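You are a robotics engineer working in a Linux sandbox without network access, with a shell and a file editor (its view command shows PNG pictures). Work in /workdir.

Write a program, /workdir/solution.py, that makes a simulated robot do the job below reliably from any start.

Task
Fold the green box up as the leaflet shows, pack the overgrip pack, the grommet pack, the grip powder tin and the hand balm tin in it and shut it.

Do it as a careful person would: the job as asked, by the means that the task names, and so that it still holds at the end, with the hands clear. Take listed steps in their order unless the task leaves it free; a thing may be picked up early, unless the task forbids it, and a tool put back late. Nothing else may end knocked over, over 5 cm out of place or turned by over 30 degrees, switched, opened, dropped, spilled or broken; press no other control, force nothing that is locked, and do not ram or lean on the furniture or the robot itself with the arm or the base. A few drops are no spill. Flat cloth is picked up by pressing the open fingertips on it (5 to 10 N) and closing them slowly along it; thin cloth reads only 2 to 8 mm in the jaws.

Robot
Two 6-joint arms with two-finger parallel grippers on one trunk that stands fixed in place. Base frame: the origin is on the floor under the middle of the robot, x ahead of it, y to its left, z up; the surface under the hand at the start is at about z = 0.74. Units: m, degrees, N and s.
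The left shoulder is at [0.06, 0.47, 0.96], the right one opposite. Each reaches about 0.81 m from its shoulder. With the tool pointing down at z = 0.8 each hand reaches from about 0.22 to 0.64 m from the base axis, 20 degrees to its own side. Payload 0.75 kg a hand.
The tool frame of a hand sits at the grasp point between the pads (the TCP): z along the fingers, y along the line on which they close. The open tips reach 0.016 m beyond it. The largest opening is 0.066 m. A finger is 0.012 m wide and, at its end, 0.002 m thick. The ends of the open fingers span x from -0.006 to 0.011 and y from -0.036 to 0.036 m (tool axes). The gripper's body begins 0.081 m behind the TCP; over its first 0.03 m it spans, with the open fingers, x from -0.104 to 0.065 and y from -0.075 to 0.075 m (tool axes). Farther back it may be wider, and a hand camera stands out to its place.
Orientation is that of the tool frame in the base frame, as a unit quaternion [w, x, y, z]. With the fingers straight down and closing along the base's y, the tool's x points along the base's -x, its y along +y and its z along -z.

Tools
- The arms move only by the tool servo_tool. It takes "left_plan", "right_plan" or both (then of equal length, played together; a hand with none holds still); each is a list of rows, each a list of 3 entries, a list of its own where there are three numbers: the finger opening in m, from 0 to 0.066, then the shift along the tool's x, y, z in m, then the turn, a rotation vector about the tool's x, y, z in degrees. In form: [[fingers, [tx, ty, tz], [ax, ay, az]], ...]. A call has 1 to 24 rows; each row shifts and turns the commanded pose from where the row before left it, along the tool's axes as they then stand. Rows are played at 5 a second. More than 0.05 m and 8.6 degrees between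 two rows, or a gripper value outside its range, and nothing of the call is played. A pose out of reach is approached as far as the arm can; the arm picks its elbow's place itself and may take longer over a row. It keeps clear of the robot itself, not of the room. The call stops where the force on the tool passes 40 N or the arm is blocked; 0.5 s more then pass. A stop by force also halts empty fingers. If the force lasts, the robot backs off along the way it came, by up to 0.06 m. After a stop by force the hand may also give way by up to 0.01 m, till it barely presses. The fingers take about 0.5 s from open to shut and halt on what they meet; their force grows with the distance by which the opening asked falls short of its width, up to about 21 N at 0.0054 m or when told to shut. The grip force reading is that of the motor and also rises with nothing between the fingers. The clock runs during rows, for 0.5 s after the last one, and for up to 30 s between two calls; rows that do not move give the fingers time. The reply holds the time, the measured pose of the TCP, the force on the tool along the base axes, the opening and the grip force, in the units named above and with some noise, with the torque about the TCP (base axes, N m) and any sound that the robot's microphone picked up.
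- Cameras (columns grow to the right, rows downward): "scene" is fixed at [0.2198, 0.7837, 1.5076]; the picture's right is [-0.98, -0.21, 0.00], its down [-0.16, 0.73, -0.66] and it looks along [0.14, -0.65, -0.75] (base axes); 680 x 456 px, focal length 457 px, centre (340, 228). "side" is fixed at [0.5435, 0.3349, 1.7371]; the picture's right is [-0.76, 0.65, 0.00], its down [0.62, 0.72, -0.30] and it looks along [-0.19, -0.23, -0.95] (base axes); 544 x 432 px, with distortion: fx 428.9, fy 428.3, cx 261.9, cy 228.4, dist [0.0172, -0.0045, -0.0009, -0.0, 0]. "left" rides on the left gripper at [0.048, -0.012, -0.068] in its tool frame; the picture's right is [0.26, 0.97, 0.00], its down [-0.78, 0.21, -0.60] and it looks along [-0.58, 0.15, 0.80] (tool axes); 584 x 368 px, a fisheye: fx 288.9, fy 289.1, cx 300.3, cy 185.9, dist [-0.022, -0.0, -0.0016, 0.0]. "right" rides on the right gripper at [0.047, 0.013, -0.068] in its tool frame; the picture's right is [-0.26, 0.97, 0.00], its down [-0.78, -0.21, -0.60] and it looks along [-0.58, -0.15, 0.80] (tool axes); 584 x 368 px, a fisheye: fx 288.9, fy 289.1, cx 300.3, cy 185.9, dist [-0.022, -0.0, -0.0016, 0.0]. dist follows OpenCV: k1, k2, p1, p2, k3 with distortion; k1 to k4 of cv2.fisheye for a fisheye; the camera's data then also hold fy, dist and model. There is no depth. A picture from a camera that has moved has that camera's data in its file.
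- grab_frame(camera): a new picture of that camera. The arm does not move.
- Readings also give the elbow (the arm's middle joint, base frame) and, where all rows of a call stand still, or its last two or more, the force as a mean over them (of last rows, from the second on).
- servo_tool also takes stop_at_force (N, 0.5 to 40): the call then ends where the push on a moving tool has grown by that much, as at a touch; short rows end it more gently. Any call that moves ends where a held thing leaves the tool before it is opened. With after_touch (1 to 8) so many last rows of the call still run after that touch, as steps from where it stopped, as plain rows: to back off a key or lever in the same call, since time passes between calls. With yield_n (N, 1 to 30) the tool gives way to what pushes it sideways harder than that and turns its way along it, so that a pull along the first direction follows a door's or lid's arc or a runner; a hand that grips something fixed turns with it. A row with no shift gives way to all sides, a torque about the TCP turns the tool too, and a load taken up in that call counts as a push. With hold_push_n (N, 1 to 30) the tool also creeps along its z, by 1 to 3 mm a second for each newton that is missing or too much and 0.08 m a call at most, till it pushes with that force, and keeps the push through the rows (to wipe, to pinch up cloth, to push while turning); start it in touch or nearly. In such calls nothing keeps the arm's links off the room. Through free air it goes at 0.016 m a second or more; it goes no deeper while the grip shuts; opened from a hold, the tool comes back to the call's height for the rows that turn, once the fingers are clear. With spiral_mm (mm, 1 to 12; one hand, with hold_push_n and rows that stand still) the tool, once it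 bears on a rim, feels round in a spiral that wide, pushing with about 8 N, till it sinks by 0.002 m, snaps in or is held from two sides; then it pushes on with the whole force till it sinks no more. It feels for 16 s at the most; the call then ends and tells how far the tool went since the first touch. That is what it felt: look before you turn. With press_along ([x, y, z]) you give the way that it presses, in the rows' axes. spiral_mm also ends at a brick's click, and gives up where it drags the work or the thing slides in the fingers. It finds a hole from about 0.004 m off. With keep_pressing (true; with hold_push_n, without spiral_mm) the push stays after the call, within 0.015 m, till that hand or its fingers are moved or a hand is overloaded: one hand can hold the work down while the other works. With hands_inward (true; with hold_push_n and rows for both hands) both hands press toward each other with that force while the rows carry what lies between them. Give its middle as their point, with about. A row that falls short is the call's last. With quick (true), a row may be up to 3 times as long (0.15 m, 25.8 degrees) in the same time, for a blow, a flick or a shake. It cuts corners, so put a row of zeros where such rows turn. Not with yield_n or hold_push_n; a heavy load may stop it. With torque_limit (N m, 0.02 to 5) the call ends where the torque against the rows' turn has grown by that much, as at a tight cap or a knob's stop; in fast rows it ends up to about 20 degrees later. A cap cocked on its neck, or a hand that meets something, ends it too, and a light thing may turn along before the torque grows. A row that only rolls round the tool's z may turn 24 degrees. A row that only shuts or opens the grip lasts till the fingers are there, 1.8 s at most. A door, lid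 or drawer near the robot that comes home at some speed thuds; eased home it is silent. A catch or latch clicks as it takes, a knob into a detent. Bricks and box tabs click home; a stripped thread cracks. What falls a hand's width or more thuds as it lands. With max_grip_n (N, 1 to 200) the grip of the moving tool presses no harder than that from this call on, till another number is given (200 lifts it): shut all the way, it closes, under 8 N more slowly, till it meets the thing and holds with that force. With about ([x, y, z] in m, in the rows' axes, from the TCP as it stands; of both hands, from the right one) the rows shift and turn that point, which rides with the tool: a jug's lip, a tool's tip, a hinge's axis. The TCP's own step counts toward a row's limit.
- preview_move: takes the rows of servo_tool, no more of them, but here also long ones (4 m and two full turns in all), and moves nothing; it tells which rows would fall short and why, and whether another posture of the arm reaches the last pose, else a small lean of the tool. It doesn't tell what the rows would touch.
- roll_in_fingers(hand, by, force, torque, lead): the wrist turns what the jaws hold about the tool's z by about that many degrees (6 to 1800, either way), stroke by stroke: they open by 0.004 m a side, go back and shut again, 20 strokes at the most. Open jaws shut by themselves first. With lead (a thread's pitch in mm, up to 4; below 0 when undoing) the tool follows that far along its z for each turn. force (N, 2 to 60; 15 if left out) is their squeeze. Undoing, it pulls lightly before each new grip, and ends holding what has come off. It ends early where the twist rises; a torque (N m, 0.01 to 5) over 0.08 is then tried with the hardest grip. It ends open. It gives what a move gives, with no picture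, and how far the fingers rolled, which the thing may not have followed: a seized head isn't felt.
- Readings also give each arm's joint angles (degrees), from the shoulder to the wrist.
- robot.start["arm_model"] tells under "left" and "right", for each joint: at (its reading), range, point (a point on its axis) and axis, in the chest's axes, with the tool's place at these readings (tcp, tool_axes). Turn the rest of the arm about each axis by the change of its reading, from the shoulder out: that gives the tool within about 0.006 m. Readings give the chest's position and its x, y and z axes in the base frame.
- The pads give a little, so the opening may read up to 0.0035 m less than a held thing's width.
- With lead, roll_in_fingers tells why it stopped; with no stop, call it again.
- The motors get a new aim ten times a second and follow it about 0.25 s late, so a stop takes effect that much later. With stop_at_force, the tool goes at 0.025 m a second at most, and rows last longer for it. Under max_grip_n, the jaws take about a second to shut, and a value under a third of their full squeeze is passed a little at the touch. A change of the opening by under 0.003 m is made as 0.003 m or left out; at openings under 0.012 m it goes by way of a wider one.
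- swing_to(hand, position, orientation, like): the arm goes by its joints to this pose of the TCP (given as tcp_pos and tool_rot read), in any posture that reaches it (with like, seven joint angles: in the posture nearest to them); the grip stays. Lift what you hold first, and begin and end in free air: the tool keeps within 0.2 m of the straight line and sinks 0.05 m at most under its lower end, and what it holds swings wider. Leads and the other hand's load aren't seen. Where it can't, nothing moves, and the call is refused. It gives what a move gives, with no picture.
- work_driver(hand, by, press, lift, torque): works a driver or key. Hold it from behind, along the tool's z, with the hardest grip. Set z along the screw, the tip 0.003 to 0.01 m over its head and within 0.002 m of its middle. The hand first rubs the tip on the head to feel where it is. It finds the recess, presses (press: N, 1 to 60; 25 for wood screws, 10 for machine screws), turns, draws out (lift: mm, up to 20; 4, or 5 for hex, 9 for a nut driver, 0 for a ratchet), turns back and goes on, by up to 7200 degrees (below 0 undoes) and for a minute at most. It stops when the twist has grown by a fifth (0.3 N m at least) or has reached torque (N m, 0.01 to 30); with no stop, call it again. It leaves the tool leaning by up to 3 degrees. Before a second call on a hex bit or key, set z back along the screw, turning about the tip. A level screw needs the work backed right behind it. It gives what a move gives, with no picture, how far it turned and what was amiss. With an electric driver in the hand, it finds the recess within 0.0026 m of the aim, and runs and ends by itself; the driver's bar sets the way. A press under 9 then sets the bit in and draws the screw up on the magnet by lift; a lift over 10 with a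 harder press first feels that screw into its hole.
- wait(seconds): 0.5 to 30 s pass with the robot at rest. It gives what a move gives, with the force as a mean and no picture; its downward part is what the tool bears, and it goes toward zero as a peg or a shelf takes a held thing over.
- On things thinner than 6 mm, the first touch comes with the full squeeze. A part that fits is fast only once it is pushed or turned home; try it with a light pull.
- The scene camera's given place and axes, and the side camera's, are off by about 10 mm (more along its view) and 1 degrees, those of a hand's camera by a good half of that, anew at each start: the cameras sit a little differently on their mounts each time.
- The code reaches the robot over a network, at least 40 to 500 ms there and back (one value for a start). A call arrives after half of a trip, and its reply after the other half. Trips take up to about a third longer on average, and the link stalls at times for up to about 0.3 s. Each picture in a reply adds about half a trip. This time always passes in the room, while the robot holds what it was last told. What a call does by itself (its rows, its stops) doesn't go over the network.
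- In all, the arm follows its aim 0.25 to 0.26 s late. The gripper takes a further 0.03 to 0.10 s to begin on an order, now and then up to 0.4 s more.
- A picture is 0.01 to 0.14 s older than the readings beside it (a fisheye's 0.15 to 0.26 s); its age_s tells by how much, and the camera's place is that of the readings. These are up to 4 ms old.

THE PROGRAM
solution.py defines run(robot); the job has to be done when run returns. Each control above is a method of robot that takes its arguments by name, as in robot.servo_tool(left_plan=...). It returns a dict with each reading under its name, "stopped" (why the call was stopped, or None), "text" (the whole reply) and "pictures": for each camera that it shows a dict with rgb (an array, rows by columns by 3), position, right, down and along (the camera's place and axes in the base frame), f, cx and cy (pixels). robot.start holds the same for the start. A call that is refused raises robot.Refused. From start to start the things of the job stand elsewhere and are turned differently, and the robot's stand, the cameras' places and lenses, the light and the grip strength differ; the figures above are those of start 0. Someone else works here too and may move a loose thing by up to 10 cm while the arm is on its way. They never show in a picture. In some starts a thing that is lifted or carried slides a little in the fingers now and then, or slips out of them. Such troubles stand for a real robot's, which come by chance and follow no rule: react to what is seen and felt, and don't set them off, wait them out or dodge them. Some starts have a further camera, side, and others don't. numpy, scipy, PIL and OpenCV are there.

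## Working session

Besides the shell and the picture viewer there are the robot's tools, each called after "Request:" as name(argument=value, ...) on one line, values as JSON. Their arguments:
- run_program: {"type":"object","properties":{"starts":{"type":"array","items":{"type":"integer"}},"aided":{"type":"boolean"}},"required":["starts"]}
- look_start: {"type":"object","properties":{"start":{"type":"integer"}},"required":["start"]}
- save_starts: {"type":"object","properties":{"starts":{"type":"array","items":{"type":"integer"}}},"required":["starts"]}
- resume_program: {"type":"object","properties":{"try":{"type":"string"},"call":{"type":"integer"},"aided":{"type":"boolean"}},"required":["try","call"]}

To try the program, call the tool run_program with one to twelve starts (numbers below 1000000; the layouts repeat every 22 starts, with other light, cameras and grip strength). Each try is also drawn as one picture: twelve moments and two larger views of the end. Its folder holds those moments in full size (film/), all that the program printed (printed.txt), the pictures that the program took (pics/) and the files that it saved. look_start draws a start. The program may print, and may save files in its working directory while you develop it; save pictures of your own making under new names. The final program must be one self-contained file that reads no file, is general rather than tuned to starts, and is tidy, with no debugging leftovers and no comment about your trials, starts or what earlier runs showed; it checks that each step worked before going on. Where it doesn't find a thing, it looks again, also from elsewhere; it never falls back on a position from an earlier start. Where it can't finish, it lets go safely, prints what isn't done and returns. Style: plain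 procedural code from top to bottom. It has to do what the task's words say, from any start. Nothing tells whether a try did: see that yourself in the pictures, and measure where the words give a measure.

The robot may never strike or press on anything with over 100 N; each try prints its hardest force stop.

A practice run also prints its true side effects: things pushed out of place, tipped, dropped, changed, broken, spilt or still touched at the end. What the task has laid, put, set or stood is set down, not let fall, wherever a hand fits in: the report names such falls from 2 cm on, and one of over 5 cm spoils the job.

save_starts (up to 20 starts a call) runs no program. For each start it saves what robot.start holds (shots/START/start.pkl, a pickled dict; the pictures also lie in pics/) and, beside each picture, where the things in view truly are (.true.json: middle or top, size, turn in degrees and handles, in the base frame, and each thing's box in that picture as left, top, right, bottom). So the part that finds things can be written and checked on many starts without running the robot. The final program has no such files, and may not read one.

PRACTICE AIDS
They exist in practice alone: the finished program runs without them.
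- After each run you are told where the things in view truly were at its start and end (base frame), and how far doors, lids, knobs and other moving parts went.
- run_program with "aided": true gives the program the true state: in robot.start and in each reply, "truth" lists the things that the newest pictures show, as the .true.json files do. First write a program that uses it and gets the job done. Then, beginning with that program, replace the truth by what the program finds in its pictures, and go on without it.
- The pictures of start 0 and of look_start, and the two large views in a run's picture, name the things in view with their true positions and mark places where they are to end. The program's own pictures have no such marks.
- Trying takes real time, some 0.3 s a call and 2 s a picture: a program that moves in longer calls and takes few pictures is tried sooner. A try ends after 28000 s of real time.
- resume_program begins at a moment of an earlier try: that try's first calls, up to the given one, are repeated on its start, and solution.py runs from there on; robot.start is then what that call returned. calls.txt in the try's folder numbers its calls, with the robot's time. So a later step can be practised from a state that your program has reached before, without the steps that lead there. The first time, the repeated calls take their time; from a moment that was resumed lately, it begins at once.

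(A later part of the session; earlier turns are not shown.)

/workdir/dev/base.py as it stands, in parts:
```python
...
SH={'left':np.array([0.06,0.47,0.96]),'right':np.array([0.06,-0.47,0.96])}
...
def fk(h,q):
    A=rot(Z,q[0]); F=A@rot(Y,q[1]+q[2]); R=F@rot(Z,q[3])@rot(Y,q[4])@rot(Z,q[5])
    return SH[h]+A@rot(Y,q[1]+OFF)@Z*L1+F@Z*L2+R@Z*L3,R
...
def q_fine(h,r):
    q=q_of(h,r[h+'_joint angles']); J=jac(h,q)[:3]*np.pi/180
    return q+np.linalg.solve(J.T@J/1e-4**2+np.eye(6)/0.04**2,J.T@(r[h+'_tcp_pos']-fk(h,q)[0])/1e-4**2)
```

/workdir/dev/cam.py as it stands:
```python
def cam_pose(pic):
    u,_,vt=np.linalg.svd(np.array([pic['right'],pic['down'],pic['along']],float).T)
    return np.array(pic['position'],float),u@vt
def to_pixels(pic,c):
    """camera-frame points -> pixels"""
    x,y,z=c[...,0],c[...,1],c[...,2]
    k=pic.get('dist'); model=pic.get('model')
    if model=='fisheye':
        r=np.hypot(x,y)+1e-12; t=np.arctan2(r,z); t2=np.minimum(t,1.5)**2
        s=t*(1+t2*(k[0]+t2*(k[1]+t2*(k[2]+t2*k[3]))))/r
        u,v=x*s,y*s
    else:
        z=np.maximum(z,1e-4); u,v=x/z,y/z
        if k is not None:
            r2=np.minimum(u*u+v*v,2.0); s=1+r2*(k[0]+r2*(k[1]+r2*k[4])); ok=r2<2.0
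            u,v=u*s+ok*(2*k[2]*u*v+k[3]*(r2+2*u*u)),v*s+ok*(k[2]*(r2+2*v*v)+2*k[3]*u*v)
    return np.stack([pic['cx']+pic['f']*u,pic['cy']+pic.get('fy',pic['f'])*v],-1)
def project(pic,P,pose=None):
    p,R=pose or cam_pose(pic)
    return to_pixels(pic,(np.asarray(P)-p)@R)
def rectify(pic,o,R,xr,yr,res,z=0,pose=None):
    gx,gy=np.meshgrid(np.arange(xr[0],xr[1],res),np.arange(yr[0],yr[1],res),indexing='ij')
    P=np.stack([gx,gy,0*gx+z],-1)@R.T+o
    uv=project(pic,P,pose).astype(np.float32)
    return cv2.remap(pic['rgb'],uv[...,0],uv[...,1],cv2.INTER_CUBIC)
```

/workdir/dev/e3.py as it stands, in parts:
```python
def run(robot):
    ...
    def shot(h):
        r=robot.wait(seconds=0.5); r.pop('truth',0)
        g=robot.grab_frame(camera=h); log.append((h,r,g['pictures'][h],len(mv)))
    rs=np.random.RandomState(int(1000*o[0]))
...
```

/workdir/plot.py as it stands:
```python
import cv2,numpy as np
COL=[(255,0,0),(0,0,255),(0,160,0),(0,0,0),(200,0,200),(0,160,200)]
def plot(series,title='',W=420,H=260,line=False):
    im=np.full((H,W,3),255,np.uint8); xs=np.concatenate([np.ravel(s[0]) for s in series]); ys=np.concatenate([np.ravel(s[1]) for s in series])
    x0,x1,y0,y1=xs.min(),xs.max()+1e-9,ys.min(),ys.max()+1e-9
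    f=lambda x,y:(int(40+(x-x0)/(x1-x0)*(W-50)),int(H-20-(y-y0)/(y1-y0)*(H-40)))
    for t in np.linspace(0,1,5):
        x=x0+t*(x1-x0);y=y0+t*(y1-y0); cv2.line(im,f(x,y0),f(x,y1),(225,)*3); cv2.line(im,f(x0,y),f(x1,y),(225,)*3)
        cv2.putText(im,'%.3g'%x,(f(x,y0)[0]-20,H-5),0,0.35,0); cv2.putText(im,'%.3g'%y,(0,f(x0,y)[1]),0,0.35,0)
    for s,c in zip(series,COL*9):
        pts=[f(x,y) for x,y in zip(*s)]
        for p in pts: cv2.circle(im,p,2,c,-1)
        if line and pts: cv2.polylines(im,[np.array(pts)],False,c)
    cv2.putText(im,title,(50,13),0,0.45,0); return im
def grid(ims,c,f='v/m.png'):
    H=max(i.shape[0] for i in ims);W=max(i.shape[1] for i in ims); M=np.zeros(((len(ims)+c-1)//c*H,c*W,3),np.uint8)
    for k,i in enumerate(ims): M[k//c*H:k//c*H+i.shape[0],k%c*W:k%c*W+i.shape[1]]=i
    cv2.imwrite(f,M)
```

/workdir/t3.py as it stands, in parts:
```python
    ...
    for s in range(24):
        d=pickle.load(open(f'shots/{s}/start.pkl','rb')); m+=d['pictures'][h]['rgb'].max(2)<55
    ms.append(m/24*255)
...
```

```bash
cd /workdir; cat > t9.py <<'E'
for f in('base','cam','outline'): exec(open(f'dev/{f}.py').read())
from plot import *
log,mv,tr=pickle.load(open('runs/005_start1/log.pkl','rb'))
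ims=[]
for i in (22,24,48,50):
    h,r,pic,_=log[i]; print(i,h,r[h+'_opening'])
    im=(255*(pic['rgb'][...,::-1]/255.)**0.5).astype(np.uint8); im=cv2.resize(im[80:],None,fx=1.6,fy=1.6,interpolation=cv2.INTER_CUBIC); ims.append(im)
grid(ims,2)
E
python3 t9.py
```

```text
22 left 0.066
24 left 0.0201
48 right 0.066
50 right 0.0201
```

View /workdir/v/m.png

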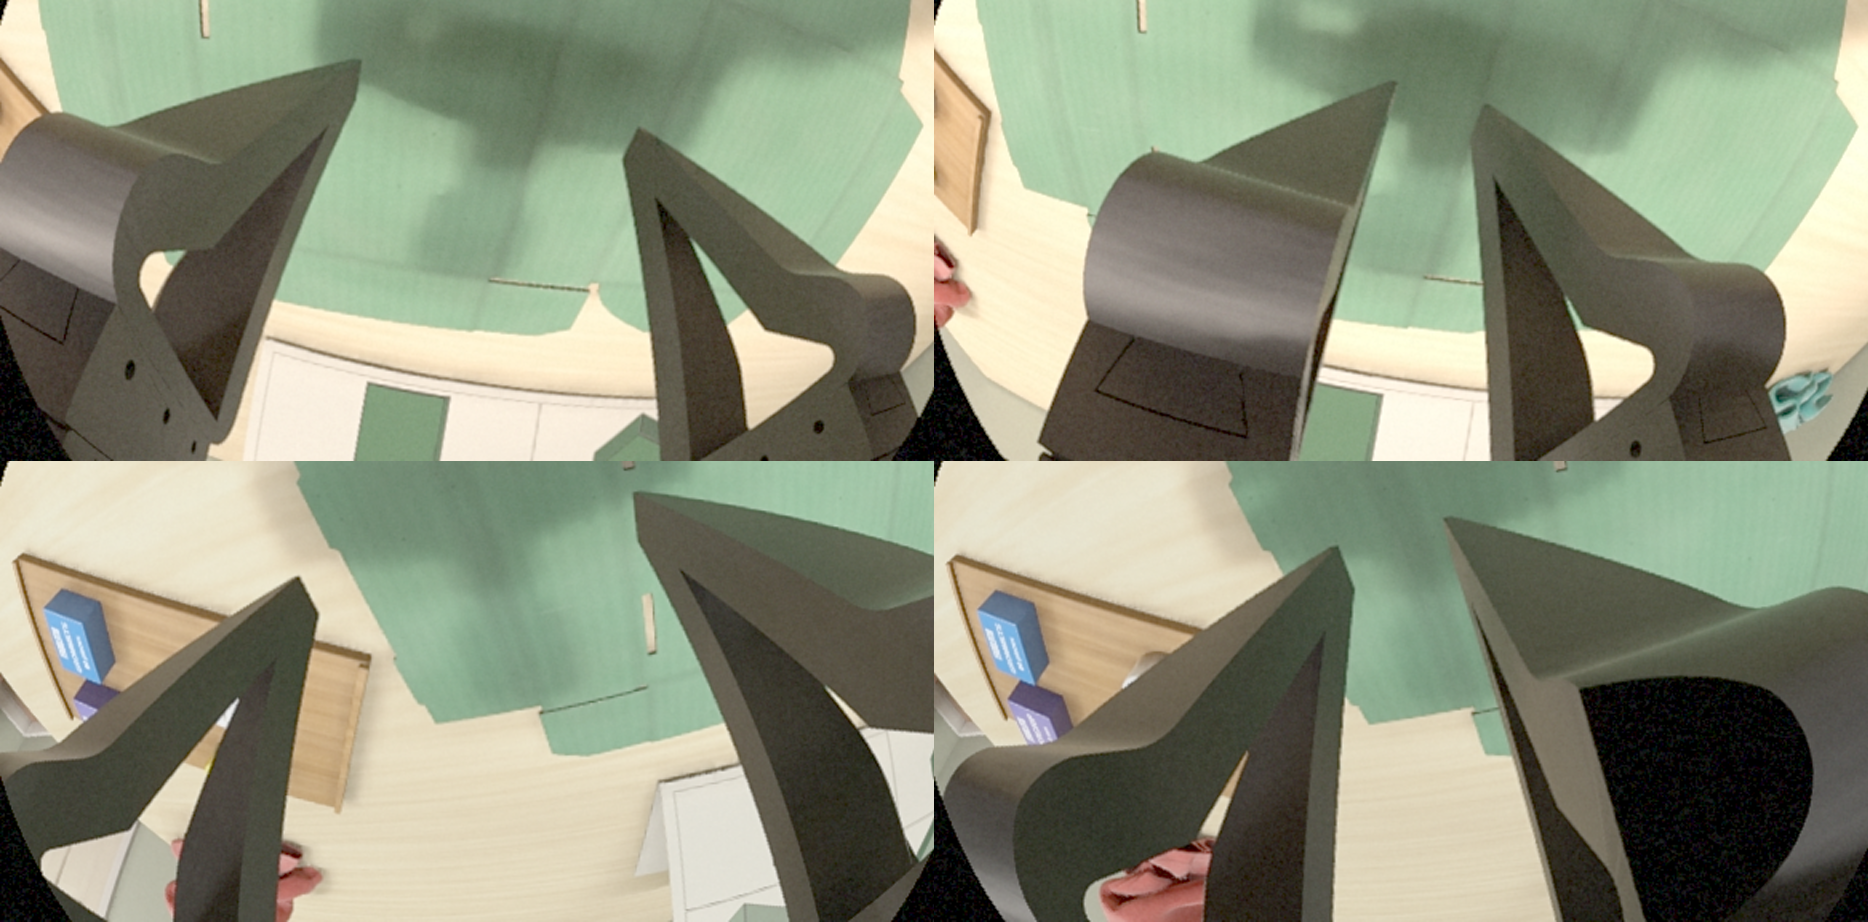

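```bash
cd /workdir; cat >> dev/cam.py <<'E'
def to_rays(pic,uv):
    uv=np.asarray(uv,float); u=(uv[...,0]-pic['cx'])/pic['f']; v=(uv[...,1]-pic['cy'])/pic.get('fy',pic['f']); k=pic.get('dist')
    if pic.get('model')=='fisheye':
        r=np.hypot(u,v)+1e-12; t=r.copy()
        for _ in range(8): t2=t*t; t=r/(1+t2*(k[0]+t2*(k[1]+t2*(k[2]+t2*k[3]))))
        return np.stack([u/r*np.sin(t),v/r*np.sin(t),np.cos(t)],-1)
    c=np.stack([u,v,0*u+1],-1)
    for _ in range(6): c[...,:2]+=(uv-to_pixels(pic,c))/pic['f']
    return c/np.linalg.norm(c,axis=-1,keepdims=True)
E
cat > t9.py <<'E'
for f in('base','cam','outline'): exec(open(f'dev/{f}.py').read())
log,mv,tr=pickle.load(open('runs/005_start1/log.pkl','rb'))
E=lambda v:Ro.from_rotvec(np.radians(v)).as_matrix()
he={'left':[6.07,-4.65,-9.12,-0.08,-0.29,0.95],'right':[-7.16,0.58,6.62,-0.07,-0.29,-0.08]}
for i,off,A,B in((22,(0,0),[(225,163),(360,60),(356,97),(270,330),(228,432),(328,125)],[(800,272),(640,128),(623,160),(650,330),(660,455),(657,200)]),
 (24,(934,0),[(1396,82)],[(1487,104),(1472,145),(1490,455),(1494,177)]),
 (48,(0,461),[(298,577),(318,614),(275,920),(275,660)],[(635,492),(637,539),(797,920),(680,568)]),
 (50,(934,461),[(1336,546),(1354,590),(1330,920),(1325,630)],[(1445,517)])):
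    h,r,pic,_=log[i]; p,R=fk(h,q_fine(h,r)); p0,R0=cam_pose(pic); cp=R.T@(p0-p)+np.array(he[h][:3])/1000; cR=E(he[h][3:])@R.T@R0
    for s,pts in((-1,A),(1,B)):
        d=to_rays(pic,(np.array(pts)-off+.5)/1.6+[-.5,79.5])@cR.T; P=cp+d*((s*r[h+'_opening']/2-cp[1])/d[:,1])[:,None]
        print(h,r[h+'_opening'],s,(1000*P[:,[0,2]]).round(1).tolist())
E
python3 t9.py
```

```text
left 0.066 -1 [[29.1, -49.9], [11.7, 8.5], [2.6, 9.1], [-1.8, -46.3], [2.9, -63.3], [10.2, -14.5]]
left 0.066 1 [[23.6, -45.2], [7.4, 15.0], [-2.9, 15.5], [-12.6, -29.0], [-18.2, -54.0], [2.6, -6.3]]
left 0.0201 -1 [[2.5, 26.4]]
left 0.0201 1 [[8.3, 13.8], [-2.9, 13.5], [-11.9, -55.5], [4.1, -7.6]]
right 0.066 -1 [[8.7, 13.2], [-0.8, 13.4], [-14.6, -45.3], [4.0, -6.7]]
right 0.066 1 [[8.8, 13.9], [-2.1, 16.3], [-7.2, -54.7], [5.3, -7.9]]
right 0.0201 -1 [[8.8, 13.0], [-1.3, 13.5], [-8.5, -46.0], [5.1, -7.6]]
right 0.0201 1 [[6.1, 20.3]]
```

```bash
cd /workdir; cat > t10.py <<'E'
for f in('base','cam','outline'): exec(open(f'dev/{f}.py').read())
from scipy.optimize import least_squares
from scipy.ndimage import gaussian_filter1d
from plot import *
E=lambda v:Ro.from_rotvec(np.radians(v)).as_matrix()
def model(m,g):
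    P=[];Q=[];N=[]
    for sg in(-1,1):
        def back(s): return np.c_[m[0]-m[2]*s,0*s+sg*g*500,15.5-s]
        def front(s): return np.c_[m[1]+m[3]*s,sg*(g*500+m[4]+m[5]*s+m[6]*s*s/100),15.5-s]
        def tip(s): return np.c_[m[0]+s,0*s+sg*g*500,0*s+15.5]
        for f,s,n in((back,np.arange(2,56,3.),[-1,0,.2]),(front,np.arange(3,46,3.),[1,0,.2]),(tip,np.arange(2,8.1,1.5),[0,0,1])):
            P.append(f(s));Q.append(f(s+.5));N.append(np.tile(n,(len(s),1)))
    return np.vstack(P)/1000,np.vstack(Q)/1000,np.vstack(N)
def edges(pic,pose,m,g,rng):
    P,Q,N=model(m,g); uv=project(pic,P,pose); t=project(pic,Q,pose)-uv; t/=np.linalg.norm(t,axis=1)[:,None]
    n=t[:,::-1]*[1,-1]; n*=np.sign(((project(pic,P+N*1e-3,pose)-uv)*n).sum(1))[:,None]
    s=np.arange(-rng-5,rng+5.01,0.5); q=(uv[:,None]+n[:,None]*s[None,:,None]).astype(np.float32)
    c=cv2.remap(pic['rgb'][...,1].astype(np.float32),q[...,0],q[...,1],cv2.INTER_LINEAR)
    d=gaussian_filter1d(c,1.5,axis=1,order=1); ok=(np.roll(c,8,1)<70)&(np.roll(c,-8,1)>65); ok[:,:10]=0; ok[:,-10:]=0
    e=d*ok; k=e.argmax(1).clip(1,len(s)-2); i=np.arange(len(P)); good=(e[i,k]>3)&(d[i,k]>=d[i,k-1])&(d[i,k]>=d[i,k+1])
    off=s[k]+0.25*(d[i,k-1]-d[i,k+1])/(d[i,k-1]-2*d[i,k]+d[i,k+1]-1e-9)
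    return good,uv+n*off[:,None],n
groups=[]
for s in range(24):
    d=pickle.load(open(f'shots/{s}/start.pkl','rb'))
    for h in SH: groups.append([(h,d,d['pictures'][h])])
log,mv,tr=pickle.load(open('runs/005_start1/log.pkl','rb'))
groups+=[[l[:3] for l in log[22:24]],[l[:3] for l in log[48:50]]]
M0=[]
for g in groups:
    h,r,pic=g[0]; p,R=fk(h,q_fine(h,r)); p0,R0=cam_pose(pic); M0.append((R.T@(p0-p),R.T@R0))
pose=lambda i,x:(M0[i][0]+x[:3]/1000,E(x[3:])@M0[i][1])
m=np.array([-1.5,8.5,.24,.25,1.5,.4,0]); XX=np.zeros((len(groups),6)); SD=np.r_[[5]*3,[.6]*3]
def resid(i,x,m,obs): return np.concatenate([((project(pic,model(m,r[h+'_opening'])[0],pose(i,x))-uv)*n).sum(1)[good] for (h,r,pic),(good,uv,n) in zip(groups[i],obs)]+[x/SD*.7])
for it,rng in enumerate((35,20,10,6,4,3,3)):
    O=[[edges(pic,pose(i,XX[i]),m,r[h+'_opening'],rng) for h,r,pic in g] for i,g in enumerate(groups)]
    H=np.eye(7)*1e-3;b=np.zeros(7);med=[]
    for i in range(len(groups)):
        s=least_squares(lambda x:resid(i,x,m,O[i]),XX[i],loss='soft_l1',f_scale=rng/6); XX[i]=s.x; r0=resid(i,s.x,m,O[i]); w=(1+(r0/(rng/6))**2)**-.25
        Jm=np.array([(resid(i,s.x,m+1e-4*e,O[i])-r0)/1e-4*w for e in np.eye(7)]).T; Jx=np.array([(resid(i,s.x+1e-4*e,m,O[i])-r0)/1e-4*w for e in np.eye(6)]).T
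        Jm-=Jx@np.linalg.lstsq(Jx,Jm,rcond=None)[0]; H+=Jm.T@Jm; b+=Jm.T@(r0*w); med.append(np.median(abs(r0)))
    if it>=1: m=m-np.linalg.solve(H,b)
    print(m,np.mean(med))
print('sd',np.sqrt(np.diag(np.linalg.inv(H)))*.7); print(XX[:48:2].mean(0),XX[1:48:2].mean(0),XX.std(0),abs(XX).max(0)); print(XX[[2,3,48,49]].round(2))
E
time python3 t10.py
```

```text
[-1.5   8.5   0.24  0.25  1.5   0.4   0.  ] 1.3820768534208685
[-0.8278  9.1519  0.1708  0.2599  0.8251  0.2128  0.0236] 1.4119445729252897
[-0.855   9.2064  0.1725  0.2595  1.2722  0.2345  0.0057] 0.2371972846578249
[-0.9014  9.0239  0.1735  0.2578  1.5758  0.2422 -0.0009] 0.15638834095923979
[-0.9114  8.9536  0.1741  0.2586  1.7037  0.2389 -0.0009] 0.15128595574553452
[-0.9311  8.9202  0.1741  0.2589  1.755   0.2386 -0.0023] 0.14556212928406034
[-0.9379  8.9113  0.1741  0.2589  1.7602  0.2389 -0.003 ] 0.14542831742867302
sd [0.8048 0.8102 0.0019 0.0029 0.3006 0.0094 0.0114]
[ 0.1386  3.2185 -2.332   1.7707  0.0223  0.7557] [-0.1376 -3.6936 -0.3761 -2.0436 -0.0995 -0.8567] [3.4413 3.9451 5.9207 1.9978 0.5253 0.9142] [ 7.6348  6.9105 14.45    3.2843  1.3898  1.6895]
[[  5.83   0.46  -9.72   2.28   0.5    1.23]
 [ -5.61  -2.79   6.29  -2.06  -0.64  -0.71]
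 [  5.47   1.28 -10.35   2.54   0.72   1.4 ]
 [ -5.97  -2.79   6.37  -2.27  -0.52  -0.91]]
real	0m5.976s
user	0m6.001s
sys	0m0.155s
```

```bash
cd /workdir; sed -i 's/0\*s+sg\*g\*500,15.5-s/sg*(g*500+m[7]+m[8]*s),15.5-s/; s/0\*s+sg\*g\*500,0\*s+15.5/0*s+sg*(g*500+m[7]),0*s+15.5/; s/m=np.array(\[-1.5,8.5,.24,.25,1.5,.4,0\])/m=np.array([-1,8.9,.174,.258,1.5,.24,0,0,0])/; s/np.eye(7)/np.eye(9)/g; s/np.zeros(7)/np.zeros(9)/; s/(35,20,10,6,4,3,3)/(35,20,10,6,4,3,3,3,3,3)/' t10.py; python3 t10.py | tail -7
```

```text
[-0.482   9.1363  0.3654  0.2011  2.3864  0.4271  0.0015 -0.0919  0.1011] 0.08163871590542665
sd [0.83   0.8283 0.0055 0.0032 0.2754 0.0104 0.0113 0.0869 0.0027]
[ 0.17   -0.7329 -1.3046 -0.2031 -0.0041 -0.0859] [-0.2151  0.0597  0.5659 -0.1398 -0.0337 -0.0508] [3.981  2.9226 5.8852 0.2908 0.3098 0.3073] [ 9.0717  6.8111 13.0328  1.1069  0.751   0.7985]
[[ 6.41 -5.02 -8.15 -0.24  0.03  0.07]
 [-6.47  0.83  7.23 -0.05 -0.05  0.07]
 [ 6.32 -4.85 -8.35 -0.29  0.05  0.03]
 [-6.6   1.06  7.46 -0.04 -0.08 -0.06]]
```

```bash
cd /workdir; mkdir -p src
cat > src/a_geom.py <<'E'
import cv2
import numpy as np
from scipy.ndimage import gaussian_filter1d

X, Y, Z = np.eye(3)
TABLE = 0.74
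HANDS = ("left", "right")
OPEN = 0.066
DOWN = np.diag([-1.0, 1.0, -1.0])

# What the program knows at the moment: readings, commands and estimates.
S = {}


# ---------------------------------------------------------------- geometry

def turn(vector):
    """Rotation matrix of a rotation vector in degrees."""
    return cv2.Rodrigues(np.radians(np.asarray(vector, float)))[0]


def turn_of(R):
    """Rotation vector, in degrees, of a rotation matrix."""
    skew = np.array([R[2, 1] - R[1, 2], R[0, 2] - R[2, 0], R[1, 0] - R[0, 1]]) / 2
    if np.trace(R) > 2.999999:
        return np.degrees(skew)
    return np.degrees(cv2.Rodrigues(R)[0].ravel())


def unit(v):
    v = np.asarray(v, float)
    return v / (np.linalg.norm(v, axis=-1, keepdims=True) + 1e-12)


def sin(angle):
    return np.sin(np.radians(angle))


def cos(angle):
    return np.cos(np.radians(angle))


def atan(y, x):
    return np.degrees(np.arctan2(y, x))


def wrap(angle, period=360.0):
    return (angle + period / 2) % period - period / 2


def given_pose(pic):
    """The camera's place and axes as the picture states them."""
    u, _, vt = np.linalg.svd(np.array([pic["right"], pic["down"], pic["along"]], float).T)
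    return np.array(pic["position"], float), u @ vt


def project(pic, pose, points):
    """Pixels at which a camera at this pose sees the points."""
    x, y, z = np.moveaxis((np.asarray(points) - pose[0]) @ pose[1], -1, 0)
    k = pic.get("dist")
    if pic.get("model") == "fisheye":
        r = np.hypot(x, y) + 1e-12
        t = np.arctan2(r, z)
        t2 = np.minimum(t, 1.5) ** 2
        scale = t * (1 + t2 * (k[0] + t2 * (k[1] + t2 * (k[2] + t2 * k[3])))) / r
        u, v = x * scale, y * scale
    else:
        u, v = x / np.maximum(z, 1e-4), y / np.maximum(z, 1e-4)
        if k is not None:
            r2 = np.minimum(u * u + v * v, 2.0)
            scale = 1 + r2 * (k[0] + r2 * (k[1] + r2 * k[4]))
            du = 2 * k[2] * u * v + k[3] * (r2 + 2 * u * u)
            dv = 2 * k[3] * u * v + k[2] * (r2 + 2 * v * v)
            u, v = u * scale + du * (r2 < 2), v * scale + dv * (r2 < 2)
    return np.stack([pic["cx"] + pic["f"] * u, pic["cy"] + pic.get("fy", pic["f"]) * v], -1)


def sample(image, pixels):
    """The image's values at a grid of pixel positions; black outside it."""
    at = np.clip(pixels, -9, 9999).astype(np.float32)
    return cv2.remap(image.astype(np.float32), at[..., 0], at[..., 1], cv2.INTER_LINEAR)


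E
cat > src/b_arm.py <<'E'
# ---------------------------------------------------------------- the arms

SHOULDER = {"left": np.array([0.06, 0.47, 0.96]), "right": np.array([0.06, -0.47, 0.96])}
UPPER, FORE, WRIST, CRANK = 0.3058, 0.300, 0.1997, 11.22
TIP = np.array([0.004, 0.0, 0.0153])          # middle of the shut fingers' end, tool axes
STICK = np.array([0.2, 1.15, 0.5, 0.12, 0.22, 0.15])       # degrees a joint trails by friction
SAG = np.array([0.0, 0.165, 0.07, 0.6, 0.4, 0.0])          # degrees per N m of weight
GIVE = np.array([0.25, 0.2, 0.2, 0.7, 0.6, 1.0])           # degrees per N m of push


def joint_frames(q):
    """Elbow and wrist (from the shoulder), the joints' axes, and the tool's axes."""
    waist = turn(Z * q[0])
    fore = waist @ turn(Y * (q[1] + q[2]))
    roll = fore @ turn(Z * q[3])
    R = roll @ turn(Y * q[4]) @ turn(Z * q[5])
    elbow = waist @ [sin(q[1] + CRANK), 0, cos(q[1] + CRANK)] * UPPER
    axes = np.array([Z, waist[:, 1], waist[:, 1], fore[:, 2], roll[:, 1], R[:, 2]])
    return elbow, elbow + fore[:, 2] * FORE, axes, R


def forward(hand, q):
    _, wrist, _, R = joint_frames(q)
    return SHOULDER[hand] + wrist + R[:, 2] * WRIST, R


def inverse(hand, p, R):
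    """Joint angles for a tool pose; beyond reach the elbow's angle runs out of its range."""
    wrist = p - WRIST * R[:, 2] - SHOULDER[hand]
    span = np.linalg.norm(wrist)
    d = min(span, UPPER + FORE - 1e-4)
    heading, slope = atan(wrist[1], wrist[0]), atan(np.hypot(*wrist[:2]), wrist[2])
    a = np.degrees(np.arccos((UPPER ** 2 + d * d - FORE ** 2) / (2 * UPPER * d)))
    b = np.degrees(np.arccos((FORE ** 2 + d * d - UPPER ** 2) / (2 * FORE * d)))
    W = (turn(Z * heading) @ turn(Y * (slope + b))).T @ R
    return np.array([heading, slope - a - CRANK, a + b + CRANK - 1000 * (span - d),
                     atan(W[1, 2], W[0, 2]), atan(np.hypot(*W[:2, 2]), W[2, 2]), atan(W[2, 1], -W[2, 0])])


def jacobian(q):
    """Tool shift (m) and turn (degrees) for one degree of each joint."""
    elbow, wrist, axes, R = joint_frames(q)
    levers = wrist + R[:, 2] * WRIST - np.array([0 * Z, 0 * Z, elbow, wrist, wrist, wrist])
    return np.vstack([np.radians(np.cross(axes, levers).T), axes.T])


def weight_on(q):
    """Rough torque of the arm's own weight on each joint."""
    elbow, wrist, axes, R = joint_frames(q)
    hand = 0.85 * R @ [-0.01, 0, 0.085]
    fore = hand + 1.27 * (wrist - elbow)
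    whole = fore + 2.13 * elbow
    return (np.cross([whole, whole, fore, hand, hand, hand], -9.81 * Z) * axes).sum(1)


def true_pose(hand, q, x=None):
    """Where the tool really is at these joint readings, by the calibration."""
    c = (S["x"] if x is None else x)[PART[hand]]
    p, R = forward(hand, q + c[:6] + c[6:12] * weight_on(q))
    stand = turn(c[15:18])
    return SHOULDER[hand] + stand @ (p - SHOULDER[hand]) + c[12:15], stand @ R


def joints_for(hand, p, R):
    """The joint readings at which the tool really is at this pose."""
    c = S["x"][PART[hand]]
    stand = turn(c[15:18])
    q = inverse(hand, SHOULDER[hand] + stand.T @ (p - c[12:15] - SHOULDER[hand]), stand.T @ R)
    return q - c[:6] - c[6:12] * weight_on(q)


def leeway(q):
    """Degrees by which a posture stays inside the comfortable range of the joints."""
    return min(67.5 - q[1], q[2] - 23, 170 - q[2], q[4] - 8, 121 - q[4], 110 - abs(q[3]), 168 - abs(q[5]))


def take_readings(reply):
    S["reply"] = reply
    for hand, side in zip(HANDS, (-1, 1)):
        q = np.delete(reply[hand + "_joint angles"], 2) * np.array([side, 1, 1, side, 1, side])
        J = jacobian(q)[:3] * 400
        miss = (reply[hand + "_tcp_pos"] - forward(hand, q)[0]) * 400
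        S[hand]["q"] = q + np.linalg.solve(J.T @ J + np.eye(6), J.T @ miss)
        S[hand]["opening"] = reply[hand + "_opening"]


def tip_pose(hand):
    """Measured place of the fingers' end, and the tool's axes."""
    p, R = true_pose(hand, S[hand]["q"])
    return p + R @ TIP, R


def restart_command(hand, rise, doubt):
    """Take the measured pose, raised a little, as the commanded one."""
    arm = S[hand]
    p, R = forward(hand, arm["q"])
    arm["command"] = (p + rise * Z, R)
    arm["doubt"] = np.diag([doubt] * 3 + [100 * doubt] * 3) ** 2
    arm["aim"] = (*tip_pose(hand), arm["aim"][2] if "aim" in arm else OPEN, np.zeros(3))
    arm["aim_q"] = arm["q"]
    arm["lead"] = np.zeros(6)


def trim_command(hand):
    """Learn from a free move where the commanded pose really stands."""
    arm = S[hand]
    J = jacobian(arm["q"])
    noise = J @ np.diag([0.15, 0.25, 0.3, 0.25, 0.25, 0.3]) ** 2 @ J.T + np.diag([7e-4] * 3 + [0.05] * 3) ** 2
    doubt = arm["doubt"] + np.diag([2e-4] * 3 + [0.02] * 3) ** 2
    (p, R), (p0, R0) = forward(hand, arm["q"]), forward(hand, arm["aim_q"])
    miss = np.r_[p - p0, turn_of(R @ R0.T)]
    noise *= max(1.0, miss @ np.linalg.solve(doubt + noise, miss) / 12)
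    gain = doubt @ np.linalg.inv(doubt + noise)
    shift = gain @ miss
    arm["doubt"] = doubt - gain @ doubt
    arm["command"] = (arm["command"][0] + shift[:3], turn(shift[3:]) @ arm["command"][1])


def between(a, b, t):
    """The aim (tip, axes, opening, push) a part t of the way from a to b."""
    return (a[0] + t * (b[0] - a[0]), a[1] @ turn(t * turn_of(a[1].T @ b[1])),
            a[2] + t * (b[2] - a[2]), a[3] + t * (b[3] - a[3]))


def row_for(hand, aim):
    """The servo row that takes the hand to an aim, ahead of friction, sag and the wanted push."""
    arm = S[hand]
    tip, axes, opening, push = aim
    q = joints_for(hand, tip - axes @ TIP, axes)
    arm["lead"] = np.clip(arm["lead"] + (q - arm["aim_q"]) / 0.08, -1, 1)
    torque = np.degrees(jacobian(q)[:3].T @ push)
    p, R = forward(hand, q + STICK * arm["lead"] - SAG * weight_on(q) + GIVE * torque)
    p0, R0 = arm["command"]
    shift, spin = R0.T @ (p - p0), turn_of(R0.T @ R)
    shift /= max(1.0, np.linalg.norm(shift) / 0.049)
    spin /= max(1.0, np.linalg.norm(spin) / 8.5)
    arm.update(command=(p0 + R0 @ shift, R0 @ turn(spin)), aim=aim, aim_q=q)
    return [float(np.clip(opening, 0, OPEN)), shift.tolist(), spin.tolist()]


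def play(tracks, free=True, **options):
    """Take the hands through their aims, one a row."""
    for hand, track in tracks.items():
        if min(leeway(joints_for(hand, tip - R @ TIP, R)) for tip, R, _, _ in track) < -4:
            raise RuntimeError(f"the {hand} hand does not reach")
    count = max(map(len, tracks.values()))
    for first in range(0, count, 24):
        rows = range(first, min(count, first + 24))
        plans = {hand + "_plan": [row_for(hand, track[min(i, len(track) - 1)]) for i in rows]
                 for hand, track in tracks.items()}
        take_readings(S["robot"].servo_tool(**plans, **options))
        if S["reply"]["stopped"] or "out of reach" in S["reply"]["text"]:
            for hand in tracks:
                restart_command(hand, 0.0, 0.008)
            return False
    if free:
        for hand in tracks:
            trim_command(hand)
    return True


def track_through(hand, aims, step):
    """Rows' aims along straight lines through the given ones; what an aim leaves out stays."""
    last, track = S[hand]["aim"], []
    for aim in aims:
        aim = tuple(old if new is None else np.asarray(new, float)
                    for old, new in zip(last, (*aim, None, None, None)))
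        count = int(max(np.linalg.norm(aim[0] - last[0]) / step,
                        np.linalg.norm(turn_of(last[1].T @ aim[1])) / 7)) + 1
        track += [between(last, aim, (i + 1) / count) for i in range(count)]
        last = aim
    return track


def move(hand, *aims, step=0.025, free=True, **options):
    """Move one hand through aims: (tip, axes, opening, push)."""
    track = track_through(hand, aims, step)
    return play({hand: track + track[-1:]}, free, **options)


E
cat > src/c_box.py <<'E'
# ---------------------------------------------------------------- the box

# The flat blank in mm: x across it, y from the front wall to the lid, the floor's middle at 0.
# A panel: its parent, a point on its crease, the crease's axis, and its outline (anticlockwise).
def both_sides(half):
    return half + [(-x, y) for x, y in half[::-1]]


def mirrored(outline, sx, sy):
    return [(sx * x, sy * y) for x, y in outline[::sx * sy]]


SIDE = [(86.5, -73.3), (139.7, -73.3), (139.7, 73.3), (86.5, 73.3)]
EAR = [(137.8, 73.3), (137.8, 113), (128.3, 133.2), (89.5, 133.2), (89.5, 73.3)]
WING = [(82.5, 135.7), (94, 139.6), (104.4, 148.6), (112.9, 159.4), (120.3, 171.8), (127.2, 186),
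        (127.2, 249), (82.5, 266.2)]
PANELS = {
    "floor": (None, (0, 0), Z, both_sides([(86.5, -76.5), (86.5, 76.5)])),
    "front wall": ("floor", (0, -76.5), -X, both_sides([(86, -129.5), (86, -76.5)])),
    "wall top": ("front wall", (0, -129.5), -X, both_sides([(83.7, -136.3), (83.7, -129.5)])),
    "inner wall": ("wall top", (0, -136.3), -X, both_sides([(81, -188.3), (83.7, -136.3)])),
    "back wall": ("floor", (0, 76.5), X, both_sides([(86, 76.5), (86, 129.4)])),
    "lid": ("back wall", (0, 129.4), X, both_sides([(82.5, 129.4), (82.5, 272.5)])),
    "lid flap": ("lid", (0, 272.5), X, both_sides([(77.4, 272.5), (65.7, 317.6)])),
}
for flank, sx in (("left", -1), ("right", 1)):
    PANELS[flank + " side"] = ("floor", (86.5 * sx, 0), -sx * Y, mirrored(SIDE, sx, 1))
    PANELS[flank + " front ear"] = (flank + " side", (0, -73.3), -X, mirrored(EAR, sx, -1))
    PANELS[flank + " back ear"] = (flank + " side", (0, 73.3), X, mirrored(EAR, sx, 1))
    PANELS[flank + " lid wing"] = ("lid", (82.5 * sx, 0), -sx * Y, mirrored(WING, sx, 1))
CREASES = list(PANELS)[1:]
CARD = 0.003

# The estimate S["x"], with covariance S["P"]: the box's x, y and heading, its creases' angles, for
# each arm its joints' offsets and give, its stand and its camera's mount, and the fixed cameras.
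PART = {"box": slice(0, 3), "creases": slice(3, 17), "left": slice(17, 41), "right": slice(41, 65),
        "scene": slice(65, 71), "side": slice(71, 77), "jitter": slice(77, 83)}
INDEX = {name: 3 + i for i, name in enumerate(CREASES)}
ARM_DOUBT = ([1.5] * 6 + [1e-4, 0.04, 0.08, 0.3, 0.3, 1e-4] + [0.004] * 3 + [0.4] * 3
             + [0.005] * 3 + [0.4] * 3)
CAMERA_DOUBT = [0.012] * 3 + [1.0] * 3
JITTER = [0.0005] * 3 + [0.1] * 3


def box_axes():
    return turn(Z * S["x"][2])


def at(x, y, z):
    """Base-frame place of a point given in mm in the box's axes, z from the table."""
    return np.r_[S["x"][:2], TABLE] + box_axes() @ [x, y, z] / 1000


def in_box(point):
    return (np.asarray(point) - at(0, 0, 0)) @ box_axes() * 1000


def angle(crease):
    return S["x"][INDEX[crease]]


def panel_frames(x):
    """For each panel the (origin, axes) that take points of the flat blank to the base frame."""
    frames = {"floor": (np.array([x[0], x[1], TABLE + CARD / 2]), turn(Z * x[2]))}
    for name in CREASES:
        parent, point, axis, _ = PANELS[name]
        origin, R = frames[parent]
        pivot = np.r_[point, 0] / 1000
        folded = R @ turn(axis * x[INDEX[name]])
        frames[name] = (origin + R @ pivot - folded @ pivot, folded)
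    return frames


def loosen(index, doubt, value=None):
    """Admit that parts of the estimate may have changed."""
    index = np.arange(len(S["x"]))[index]
    S["P"][index, index] += np.square(doubt)
    if value is not None:
        S["x"][index] = value


E
cat > src/d_see.py <<'E'
# ---------------------------------------------------------------- seeing

def rim_points():
    """Points along the panels' cut edges: panel's number, place in the flat blank, outward way."""
    rims = []
    for number, (name, (_, _, _, outline)) in enumerate(PANELS.items()):
        corners = np.array(outline, float)
        for a, b in zip(corners, np.roll(corners, -1, 0)):
            length = np.linalg.norm(b - a)
            out = np.array([b[1] - a[1], a[0] - b[0]]) / length
            for t in np.linspace(3 / length, 1 - 3 / length, int(length / 4)):
                p = a + t * (b - a)
                if name == "inner wall" and out[1] < -0.9 and 28 < abs(p[0]) < 68:
                    if not 34 < abs(p[0]) < 62:
                        continue
                    p = p + 3 * out
                beyond = tuple(p + 0.5 * out)
                if all(cv2.pointPolygonTest(np.float32(o), beyond, False) < 0 for _, _, _, o in PANELS.values()):
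                    rims.append((number, np.r_[p, 0] / 1000, np.r_[out, 0]))
    return [np.array(column) for column in zip(*rims)]


RIM_PANEL, RIM_AT, RIM_OUT = rim_points()


def mount(hand, x):
    """The hand camera's place and axes in the tool frame."""
    p, R = S[hand]["mount"]
    c = x[PART[hand]]
    return p + c[18:21], turn(c[21:24]) @ R


def camera_pose(pic, x=None):
    x = S["x"] if x is None else x
    name = pic["name"]
    if name in HANDS:
        (p, R), (mp, mR) = true_pose(name, pic["q"][name], x), mount(name, x)
        p, R, c = p + R @ mp, R @ mR, x[PART["jitter"]]
    else:
        (p, R), c = given_pose(pic), x[PART[name]]
    return p + c[:3], turn(c[3:]) @ R


def tagged(pic, name):
    return dict(pic, name=name, q={hand: S[hand]["q"] for hand in HANDS},
                opening={hand: S[hand]["opening"] for hand in HANDS})


def picture(name):
    if name in HANDS:
        take_readings(S["robot"].wait(seconds=0.5))
    return tagged(S["robot"].grab_frame(camera=name)["pictures"][name], name)


def greenness(rgb):
    return (rgb[..., 1] - np.maximum(rgb[..., 0], rgb[..., 2] * 0.95)) / (rgb[..., 1] + rgb[..., 0] + 10.0)


def cross_cuts(pic, pose, points, along, out, reach):
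    """Colours across edges, every half pixel from inside out, and pixels moved per metre of the point."""
    uv = project(pic, pose, points)
    slopes = np.stack([project(pic, pose, points + 1e-5 * e) - uv for e in np.eye(3)], -1) / 1e-5
    normal = unit(np.einsum("nij,nj->ni", slopes, along))[:, ::-1] * [1, -1]
    normal *= np.where(np.einsum("ni,nij,nj->n", normal, slopes, out) < 0, -1, 1)[:, None]
    steps = np.arange(-reach - 5, reach + 5.1, 0.5)
    colours = sample(pic["rgb"], uv[:, None] + normal[:, None] * steps[:, None])
    return colours, np.einsum("ni,nij->nj", normal, slopes)


def strongest(rise, allowed, least):
    """Offset, in pixels, of the best allowed peak in each cut, and whether there is one."""
    middle = rise.shape[1] // 2
    offsets = (np.arange(rise.shape[1]) - middle) / 2
    before, after = np.roll(rise, 1, 1), np.roll(rise, -1, 1)
    peaks = allowed & (rise >= before) & (rise >= after) & (rise > least) & (abs(offsets) <= offsets[-1] - 5)
    best = (np.arange(len(rise)), (rise * peaks / (1 + 2 * (offsets / offsets[-1]) ** 2)).argmax(1))
    fine = 0.25 * (before - after)[best] / ((before - 2 * rise + after)[best] - 1e-9)
    return offsets[best[1]] + fine, peaks[best]


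def finger_edges(pic, x, reach):
    """Misses between the fingers' modelled and seen outlines, and their slopes by the estimate."""
    hand = pic["name"]
    half = pic["opening"][hand] * 500
    lines = []
    for side in (-1, 1):
        for start, way, lengths, out in (
                ((-0.8, half - 0.1, 15.3), (-0.365, 0.101, -1), np.arange(2, 56, 3), -X),
                ((8.8, half + 2.4, 15.3), (0.201, 0.428, -1), np.arange(3, 46, 3), X),
                ((-0.8, half - 0.1, 15.3), (1, 0, 0), np.arange(2, 8.1, 1.5), Z)):
            start, way = np.array(start) * [1, side, 1], np.array(way) * [1, side, 1]
            lines += [((start + s * way) / 1000, way, out) for s in lengths]
    points, along, out = map(np.array, zip(*lines))
    pose = mount(hand, x)
    colours, pull = cross_cuts(pic, pose, points, along, out, reach)
    light = colours[..., 1]
    allowed = (np.roll(light, 8, 1) < 80) & (np.roll(light, -8, 1) > 65)
    miss, found = strongest(gaussian_filter1d(light, 1.5, axis=1, order=1), allowed, 3)
    H = np.zeros((len(points), len(x)))
    H[:, PART[hand]][:, 18:] = -np.c_[pull, np.radians(np.cross(points - pose[0], pull))]
    return miss[found], H[found]


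def camera_slopes(pic, x):
    """Shift and turn of the camera for a change in each part of the estimate."""
    p, R = camera_pose(pic, x)
    slopes = np.zeros((6, len(x)))
    for i in np.r_[PART[pic["name"]], PART["jitter"]]:
        p1, R1 = camera_pose(pic, x + 1e-4 * (np.arange(len(x)) == i))
        slopes[:, i] = np.r_[p1 - p, turn_of(R1 @ R.T)] / 1e-4
    return slopes


def box_edges(pic, x, reach):
    """Misses between the card's modelled and seen edges, and their slopes by the estimate."""
    pose, frames = camera_pose(pic, x), panel_frames(x)
    origins, axes = (np.array([frames[name][i] for name in PANELS])[RIM_PANEL] for i in (0, 1))
    points = origins + np.einsum("nij,nj->ni", axes, RIM_AT)
    out = np.einsum("nij,nj->ni", axes, RIM_OUT)
    sight = unit(pose[0] - points)
    face = axes[:, :, 2] * np.sign((axes[:, :, 2] * sight).sum(1))[:, None]
    points = points - face * CARD / 2 * np.sign((out * sight).sum(1))[:, None]
    colours, pull = cross_cuts(pic, pose, points, np.cross(out, face), out, reach)
    green = greenness(colours)
    allowed = (np.roll(green, 9, 1) > 0.07) & (np.roll(green, -7, 1) < 0.02) & (np.roll(colours[..., 0], -7, 1) > 80)
    miss, found = strongest(gaussian_filter1d(colours[..., 0], 1.5, axis=1, order=1), allowed, 2)
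    found &= ~((abs(abs(RIM_AT[:, 0]) - 0.087) < 0.004) & (abs(RIM_AT[:, 1]) < 0.14))
    H = -np.c_[pull, np.radians(np.cross(points - pose[0], pull))] @ pic["slopes"]
    H[:, :2] = pull[:, :2]
    for number, name in enumerate(PANELS):
        on = RIM_PANEL == number
        while name:
            parent, point, axis, _ = PANELS[name]
            origin, R = frames[name]
            swing = np.cross(R @ axis, points[on] - origin - R @ np.r_[point, 0] / 1000)
            H[on, INDEX.get(name, 2)] = np.radians((swing * pull[on]).sum(1))
            name = parent
    return miss[found], H[found]


def fit(pic, edges, reaches):
    """Correct the estimate so that modelled edges fall on seen ones; returns how many then do."""
    jitter = PART["jitter"]
    S["P"][jitter], S["P"][:, jitter] = 0, 0
    loosen(jitter, JITTER, 0)
    pic["slopes"] = camera_slopes(pic, S["x"])
    root = np.linalg.cholesky(S["P"])
    u = np.zeros(len(root))
    for reach in reaches:
        miss, H = edges(pic, S["x"] + root @ u, reach)
        H = H @ root
        wanted = miss + H @ u
        for width in (reach, reach / 2, reach / 4, reach / 5, reach / 5):
            weight = 1 / (1 + ((wanted - H @ u) / width) ** 2) / max(1, reach / 5) ** 2
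            knowledge = np.eye(len(u)) + H.T @ (H * weight[:, None])
            u = np.linalg.solve(knowledge, H.T @ (weight * wanted))
    S["x"] = S["x"] + root @ u
    S["P"] = root @ np.linalg.solve(knowledge, root.T)
    return int((abs(wanted - H @ u) < 1.2).sum()), len(miss)


def find_blank(pics):
    """Rough place and heading of the flat blank, from pictures laid onto the table."""
    cell = 0.005
    gx, gy = np.meshgrid(np.arange(-0.2, 1.1, cell), np.arange(-0.9, 1.0, cell))
    votes = np.zeros(gx.shape, np.float32)
    for pic in pics:
        rgb = sample(pic["rgb"], project(pic, camera_pose(pic), np.stack([gx, gy, 0 * gx + TABLE], -1)))
        votes += (greenness(rgb) > 0.07) * 1.0 - ((greenness(rgb) < 0.02) & (rgb[..., 0] > 110))
    best = (0, None)
    for heading in range(-180, 180, 3):
        stencil = np.zeros((141, 141), np.float32)
        for _, _, _, outline in PANELS.values():
            corners = np.array(outline) / 1000 / cell @ turn(Z * heading)[:2, :2].T + 70
            cv2.fillPoly(stencil, [np.int32(corners.round())], 1.0)
        _, score, _, (i, j) = cv2.minMaxLoc(cv2.matchTemplate(votes, stencil, cv2.TM_CCORR) / stencil.sum())
        if score > best[0]:
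            best = (score, (gx[j + 70, i + 70], gy[j + 70, i + 70], heading))
    return best


def begin(robot):
    S.clear()
    S.update(robot=robot, left={}, right={}, x=np.zeros(83))
    S["P"] = np.diag([0.03, 0.03, 5] + [0.05] * 14 + ARM_DOUBT * 2 + CAMERA_DOUBT * 2 + JITTER) ** 2
    S["fixed"] = [name for name in ("scene", "side") if name in robot.start["pictures"]]
    take_readings(robot.start)
    for hand in HANDS:
        (p, R), (cp, cR) = forward(hand, S[hand]["q"]), given_pose(robot.start["pictures"][hand])
        S[hand]["mount"] = (R.T @ (cp - p), R.T @ cR)
        restart_command(hand, 0.008, 0.008)


E
cat > dev/dbg.py <<'E'
import pickle, sys, os
np.set_printoptions(precision=1,suppress=True,linewidth=200)
SHORT={'front wall':'F','wall top':'T','inner wall':'I','back wall':'B','lid':'Lid','lid flap':'Fl','left side':'LS','right side':'RS','left front ear':'LFE','left back ear':'LBE','right front ear':'RFE','right back ear':'RBE','left lid wing':'LW','right lid wing':'RW'}
def truth_of(reply):
    return {t['name'].replace('green box ',''):t for t in reply.get('truth') or []}
def tell(tag,cam='side',hand=None):
    T=truth_of(S['robot'].grab_frame(camera=cam)) if cam else truth_of(S['reply'])
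    b=T.get('green box',{})
    s=' '.join(f"{SHORT[n]}={T[n]['now']:.0f}" for n in SHORT if n in T and abs(T[n]['now'])>0.4)
    e=''
    if hand: e=f"tip {in_box(tip_pose(hand)[0])} miss {in_box(tip_pose(hand)[0])-in_box(S[hand]['aim'][0])} F {np.array(S['reply'][hand+'_contact_force']).round(0)} g {S[hand]['opening']*1000:.0f}"
    print(f"[{S['reply']['t']:.0f}] {tag}: box {in_box(b['centre']).round(0) if b else None} {b.get('yaw')} {b.get('tilt')} | {s} | {e}",S['reply']['stopped'] or '',[v for k,v in S['reply'].items() if 'sound' in k or 'heard' in k] or '')
    return T
def save(name):
    pickle.dump({k:v for k,v in S.items() if k!='robot'},open(name+'.pkl','wb')); print('saved',name,'t',S['reply']['t'])
def load(robot,path):
    S.clear(); S.update(pickle.load(open(path,'rb'))); S['robot']=robot
E
cat > mk <<'E'
#!/bin/bash
cat src/*.py dev/dbg.py $1 > solution.py
E
chmod +x mk
cat > t11.py <<'E'
import glob,json,types,time
for f in sorted(glob.glob('src/*.py'))+['dev/dbg.py']: exec(open(f).read())
for s in range(24):
    d=pickle.load(open(f'shots/{s}/start.pkl','rb')); begin(types.SimpleNamespace(start=d)); t0=time.time()
    T={t['name']:t for t in json.load(open(f'shots/{s}/pics/000_scene.true.json'))['things']}['green box']
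    pics=[tagged(p,n) for n,p in d['pictures'].items() if n!='side']
    f=[fit(p,finger_edges,(40,25,12,6,3,3)) for p in pics if p['name'] in HANDS]
    sc,b=find_blank(pics); S['x'][:3]=b; e0=(S['x'][:3]-np.r_[T['centre'][:2],T['yaw']])*[1000,1000,1]
    g=[fit(p,box_edges,(25,15,8,4,3)) for p in pics]
    print(s,f,'%.2f'%sc,e0,g,(S['x'][:3]-np.r_[T['centre'][:2],T['yaw']])*[1000,1000,1],'%.1f'%(time.time()-t0))
E
OMP_NUM_THREADS=1 python3 t11.py
```

```text
0 [(70, 70), (75, 75)] 2.01 [10. -8.  3.] [(346, 351), (81, 81), (224, 224)] [-5.7 -2.2 -0.2] 0.3
1 [(76, 76), (75, 76)] 1.74 [10.  0. -1.] [(335, 337), (78, 78), (218, 218)] [ 0.7 -2.3 -0.3] 0.3
2 [(75, 76), (76, 76)] 2.02 [16. 26. -2.] [(351, 352), (46, 46), (281, 281)] [2.7 8.9 0.8] 0.3
3 [(76, 76), (73, 74)] 1.58 [ 25. 124. 180.] [(141, 213), (43, 64), (89, 134)] [ 21.8 134.2 182.1] 0.3
4 [(76, 76), (76, 76)] 1.97 [  0. -11.   0.] [(336, 336), (74, 74), (202, 202)] [-7.8 -2.  -0.7] 0.3
5 [(55, 55), (75, 75)] 1.65 [-17.   2.   1.] [(331, 332), (0, 0), (306, 306)] [ 3.3 -3.4  0.4] 0.2
6 [(76, 76), (76, 76)] 1.98 [-14.   6.  -1.] [(204, 218), (146, 146), (242, 263)] [ 5.5 -0.4 -0.3] 0.2
7 [(72, 74), (76, 76)] 1.82 [ -8. -18.   1.] [(262, 263), (144, 146), (250, 250)] [ 1.4 -5.1  0.6] 0.2
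8 [(76, 76), (75, 75)] 1.87 [ 7. 12. -6.] [(352, 352), (144, 144), (245, 245)] [11.8  4.5 -0.3] 0.2
9 [(74, 74), (76, 76)] 1.77 [-1. 11.  2.] [(307, 307), (66, 66), (257, 258)] [ 7.  -4.2  0.1] 0.2
10 [(68, 68), (75, 75)] 1.69 [8. 4. 1.] [(285, 287), (42, 42), (189, 190)] [ 6.3 -1.3 -0.1] 0.2
11 [(73, 73), (76, 76)] 1.95 [2. 7. 0.] [(353, 353), (86, 86), (239, 239)] [-5.  -2.4  0.3] 0.2
12 [(76, 76), (75, 75)] 2.26 [-3.  0. -1.] [(267, 267), (145, 146), (246, 248)] [ 1.6 -2.  -0.5] 0.2
13 [(74, 74), (76, 76)] 1.86 [-16.  -3.   1.] [(254, 254), (117, 117), (171, 171)] [ 1.3 -3.2 -0.3] 0.2
14 [(76, 76), (74, 74)] 1.59 [  7. -10.   2.] [(291, 294), (66, 66), (208, 208)] [16.6  1.9 -0.4] 0.2
15 [(68, 68), (75, 75)] 2.04 [ -2. -18.   1.] [(340, 340), (58, 58), (329, 329)] [-6.  -0.5 -0. ] 0.2
16 [(72, 72), (76, 76)] 1.81 [ 3. 22. -1.] [(347, 347), (91, 91), (279, 279)] [ 0.2  4.3 -0.2] 0.2
17 [(76, 76), (76, 76)] 1.95 [-13.  11.  -1.] [(320, 332), (47, 47), (210, 210)] [ 1.8 -7.   0.7] 0.2
18 [(76, 76), (76, 76)] 1.61 [2. 0. 1.] [(250, 253), (51, 51), (252, 252)] [ 5.8  6.6 -0.4] 0.2
19 [(76, 76), (75, 76)] 1.57 [-1.  5. -4.] [(179, 179), (92, 92), (241, 241)] [ 6.  -1.  -0.6] 0.2
20 [(76, 76), (76, 76)] 2.13 [-1.  2. -2.] [(353, 354), (104, 106), (269, 269)] [ 8.7  4.4 -0.4] 0.2
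21 [(76, 76), (74, 75)] 1.84 [-12.   1.   0.] [(286, 288), (106, 106), (223, 223)] [-3.1 -0.5 -0.2] 0.2
22 [(66, 68), (76, 76)] 1.89 [0. 7. 0.] [(343, 343), (119, 119), (217, 217)] [-4.9  1.6 -0.4] 0.2
23 [(76, 76), (75, 75)] 2.06 [5. 5. 2.] [(348, 349), (106, 106), (273, 273)] [-0.8 -1.5  0.6] 0.2
```

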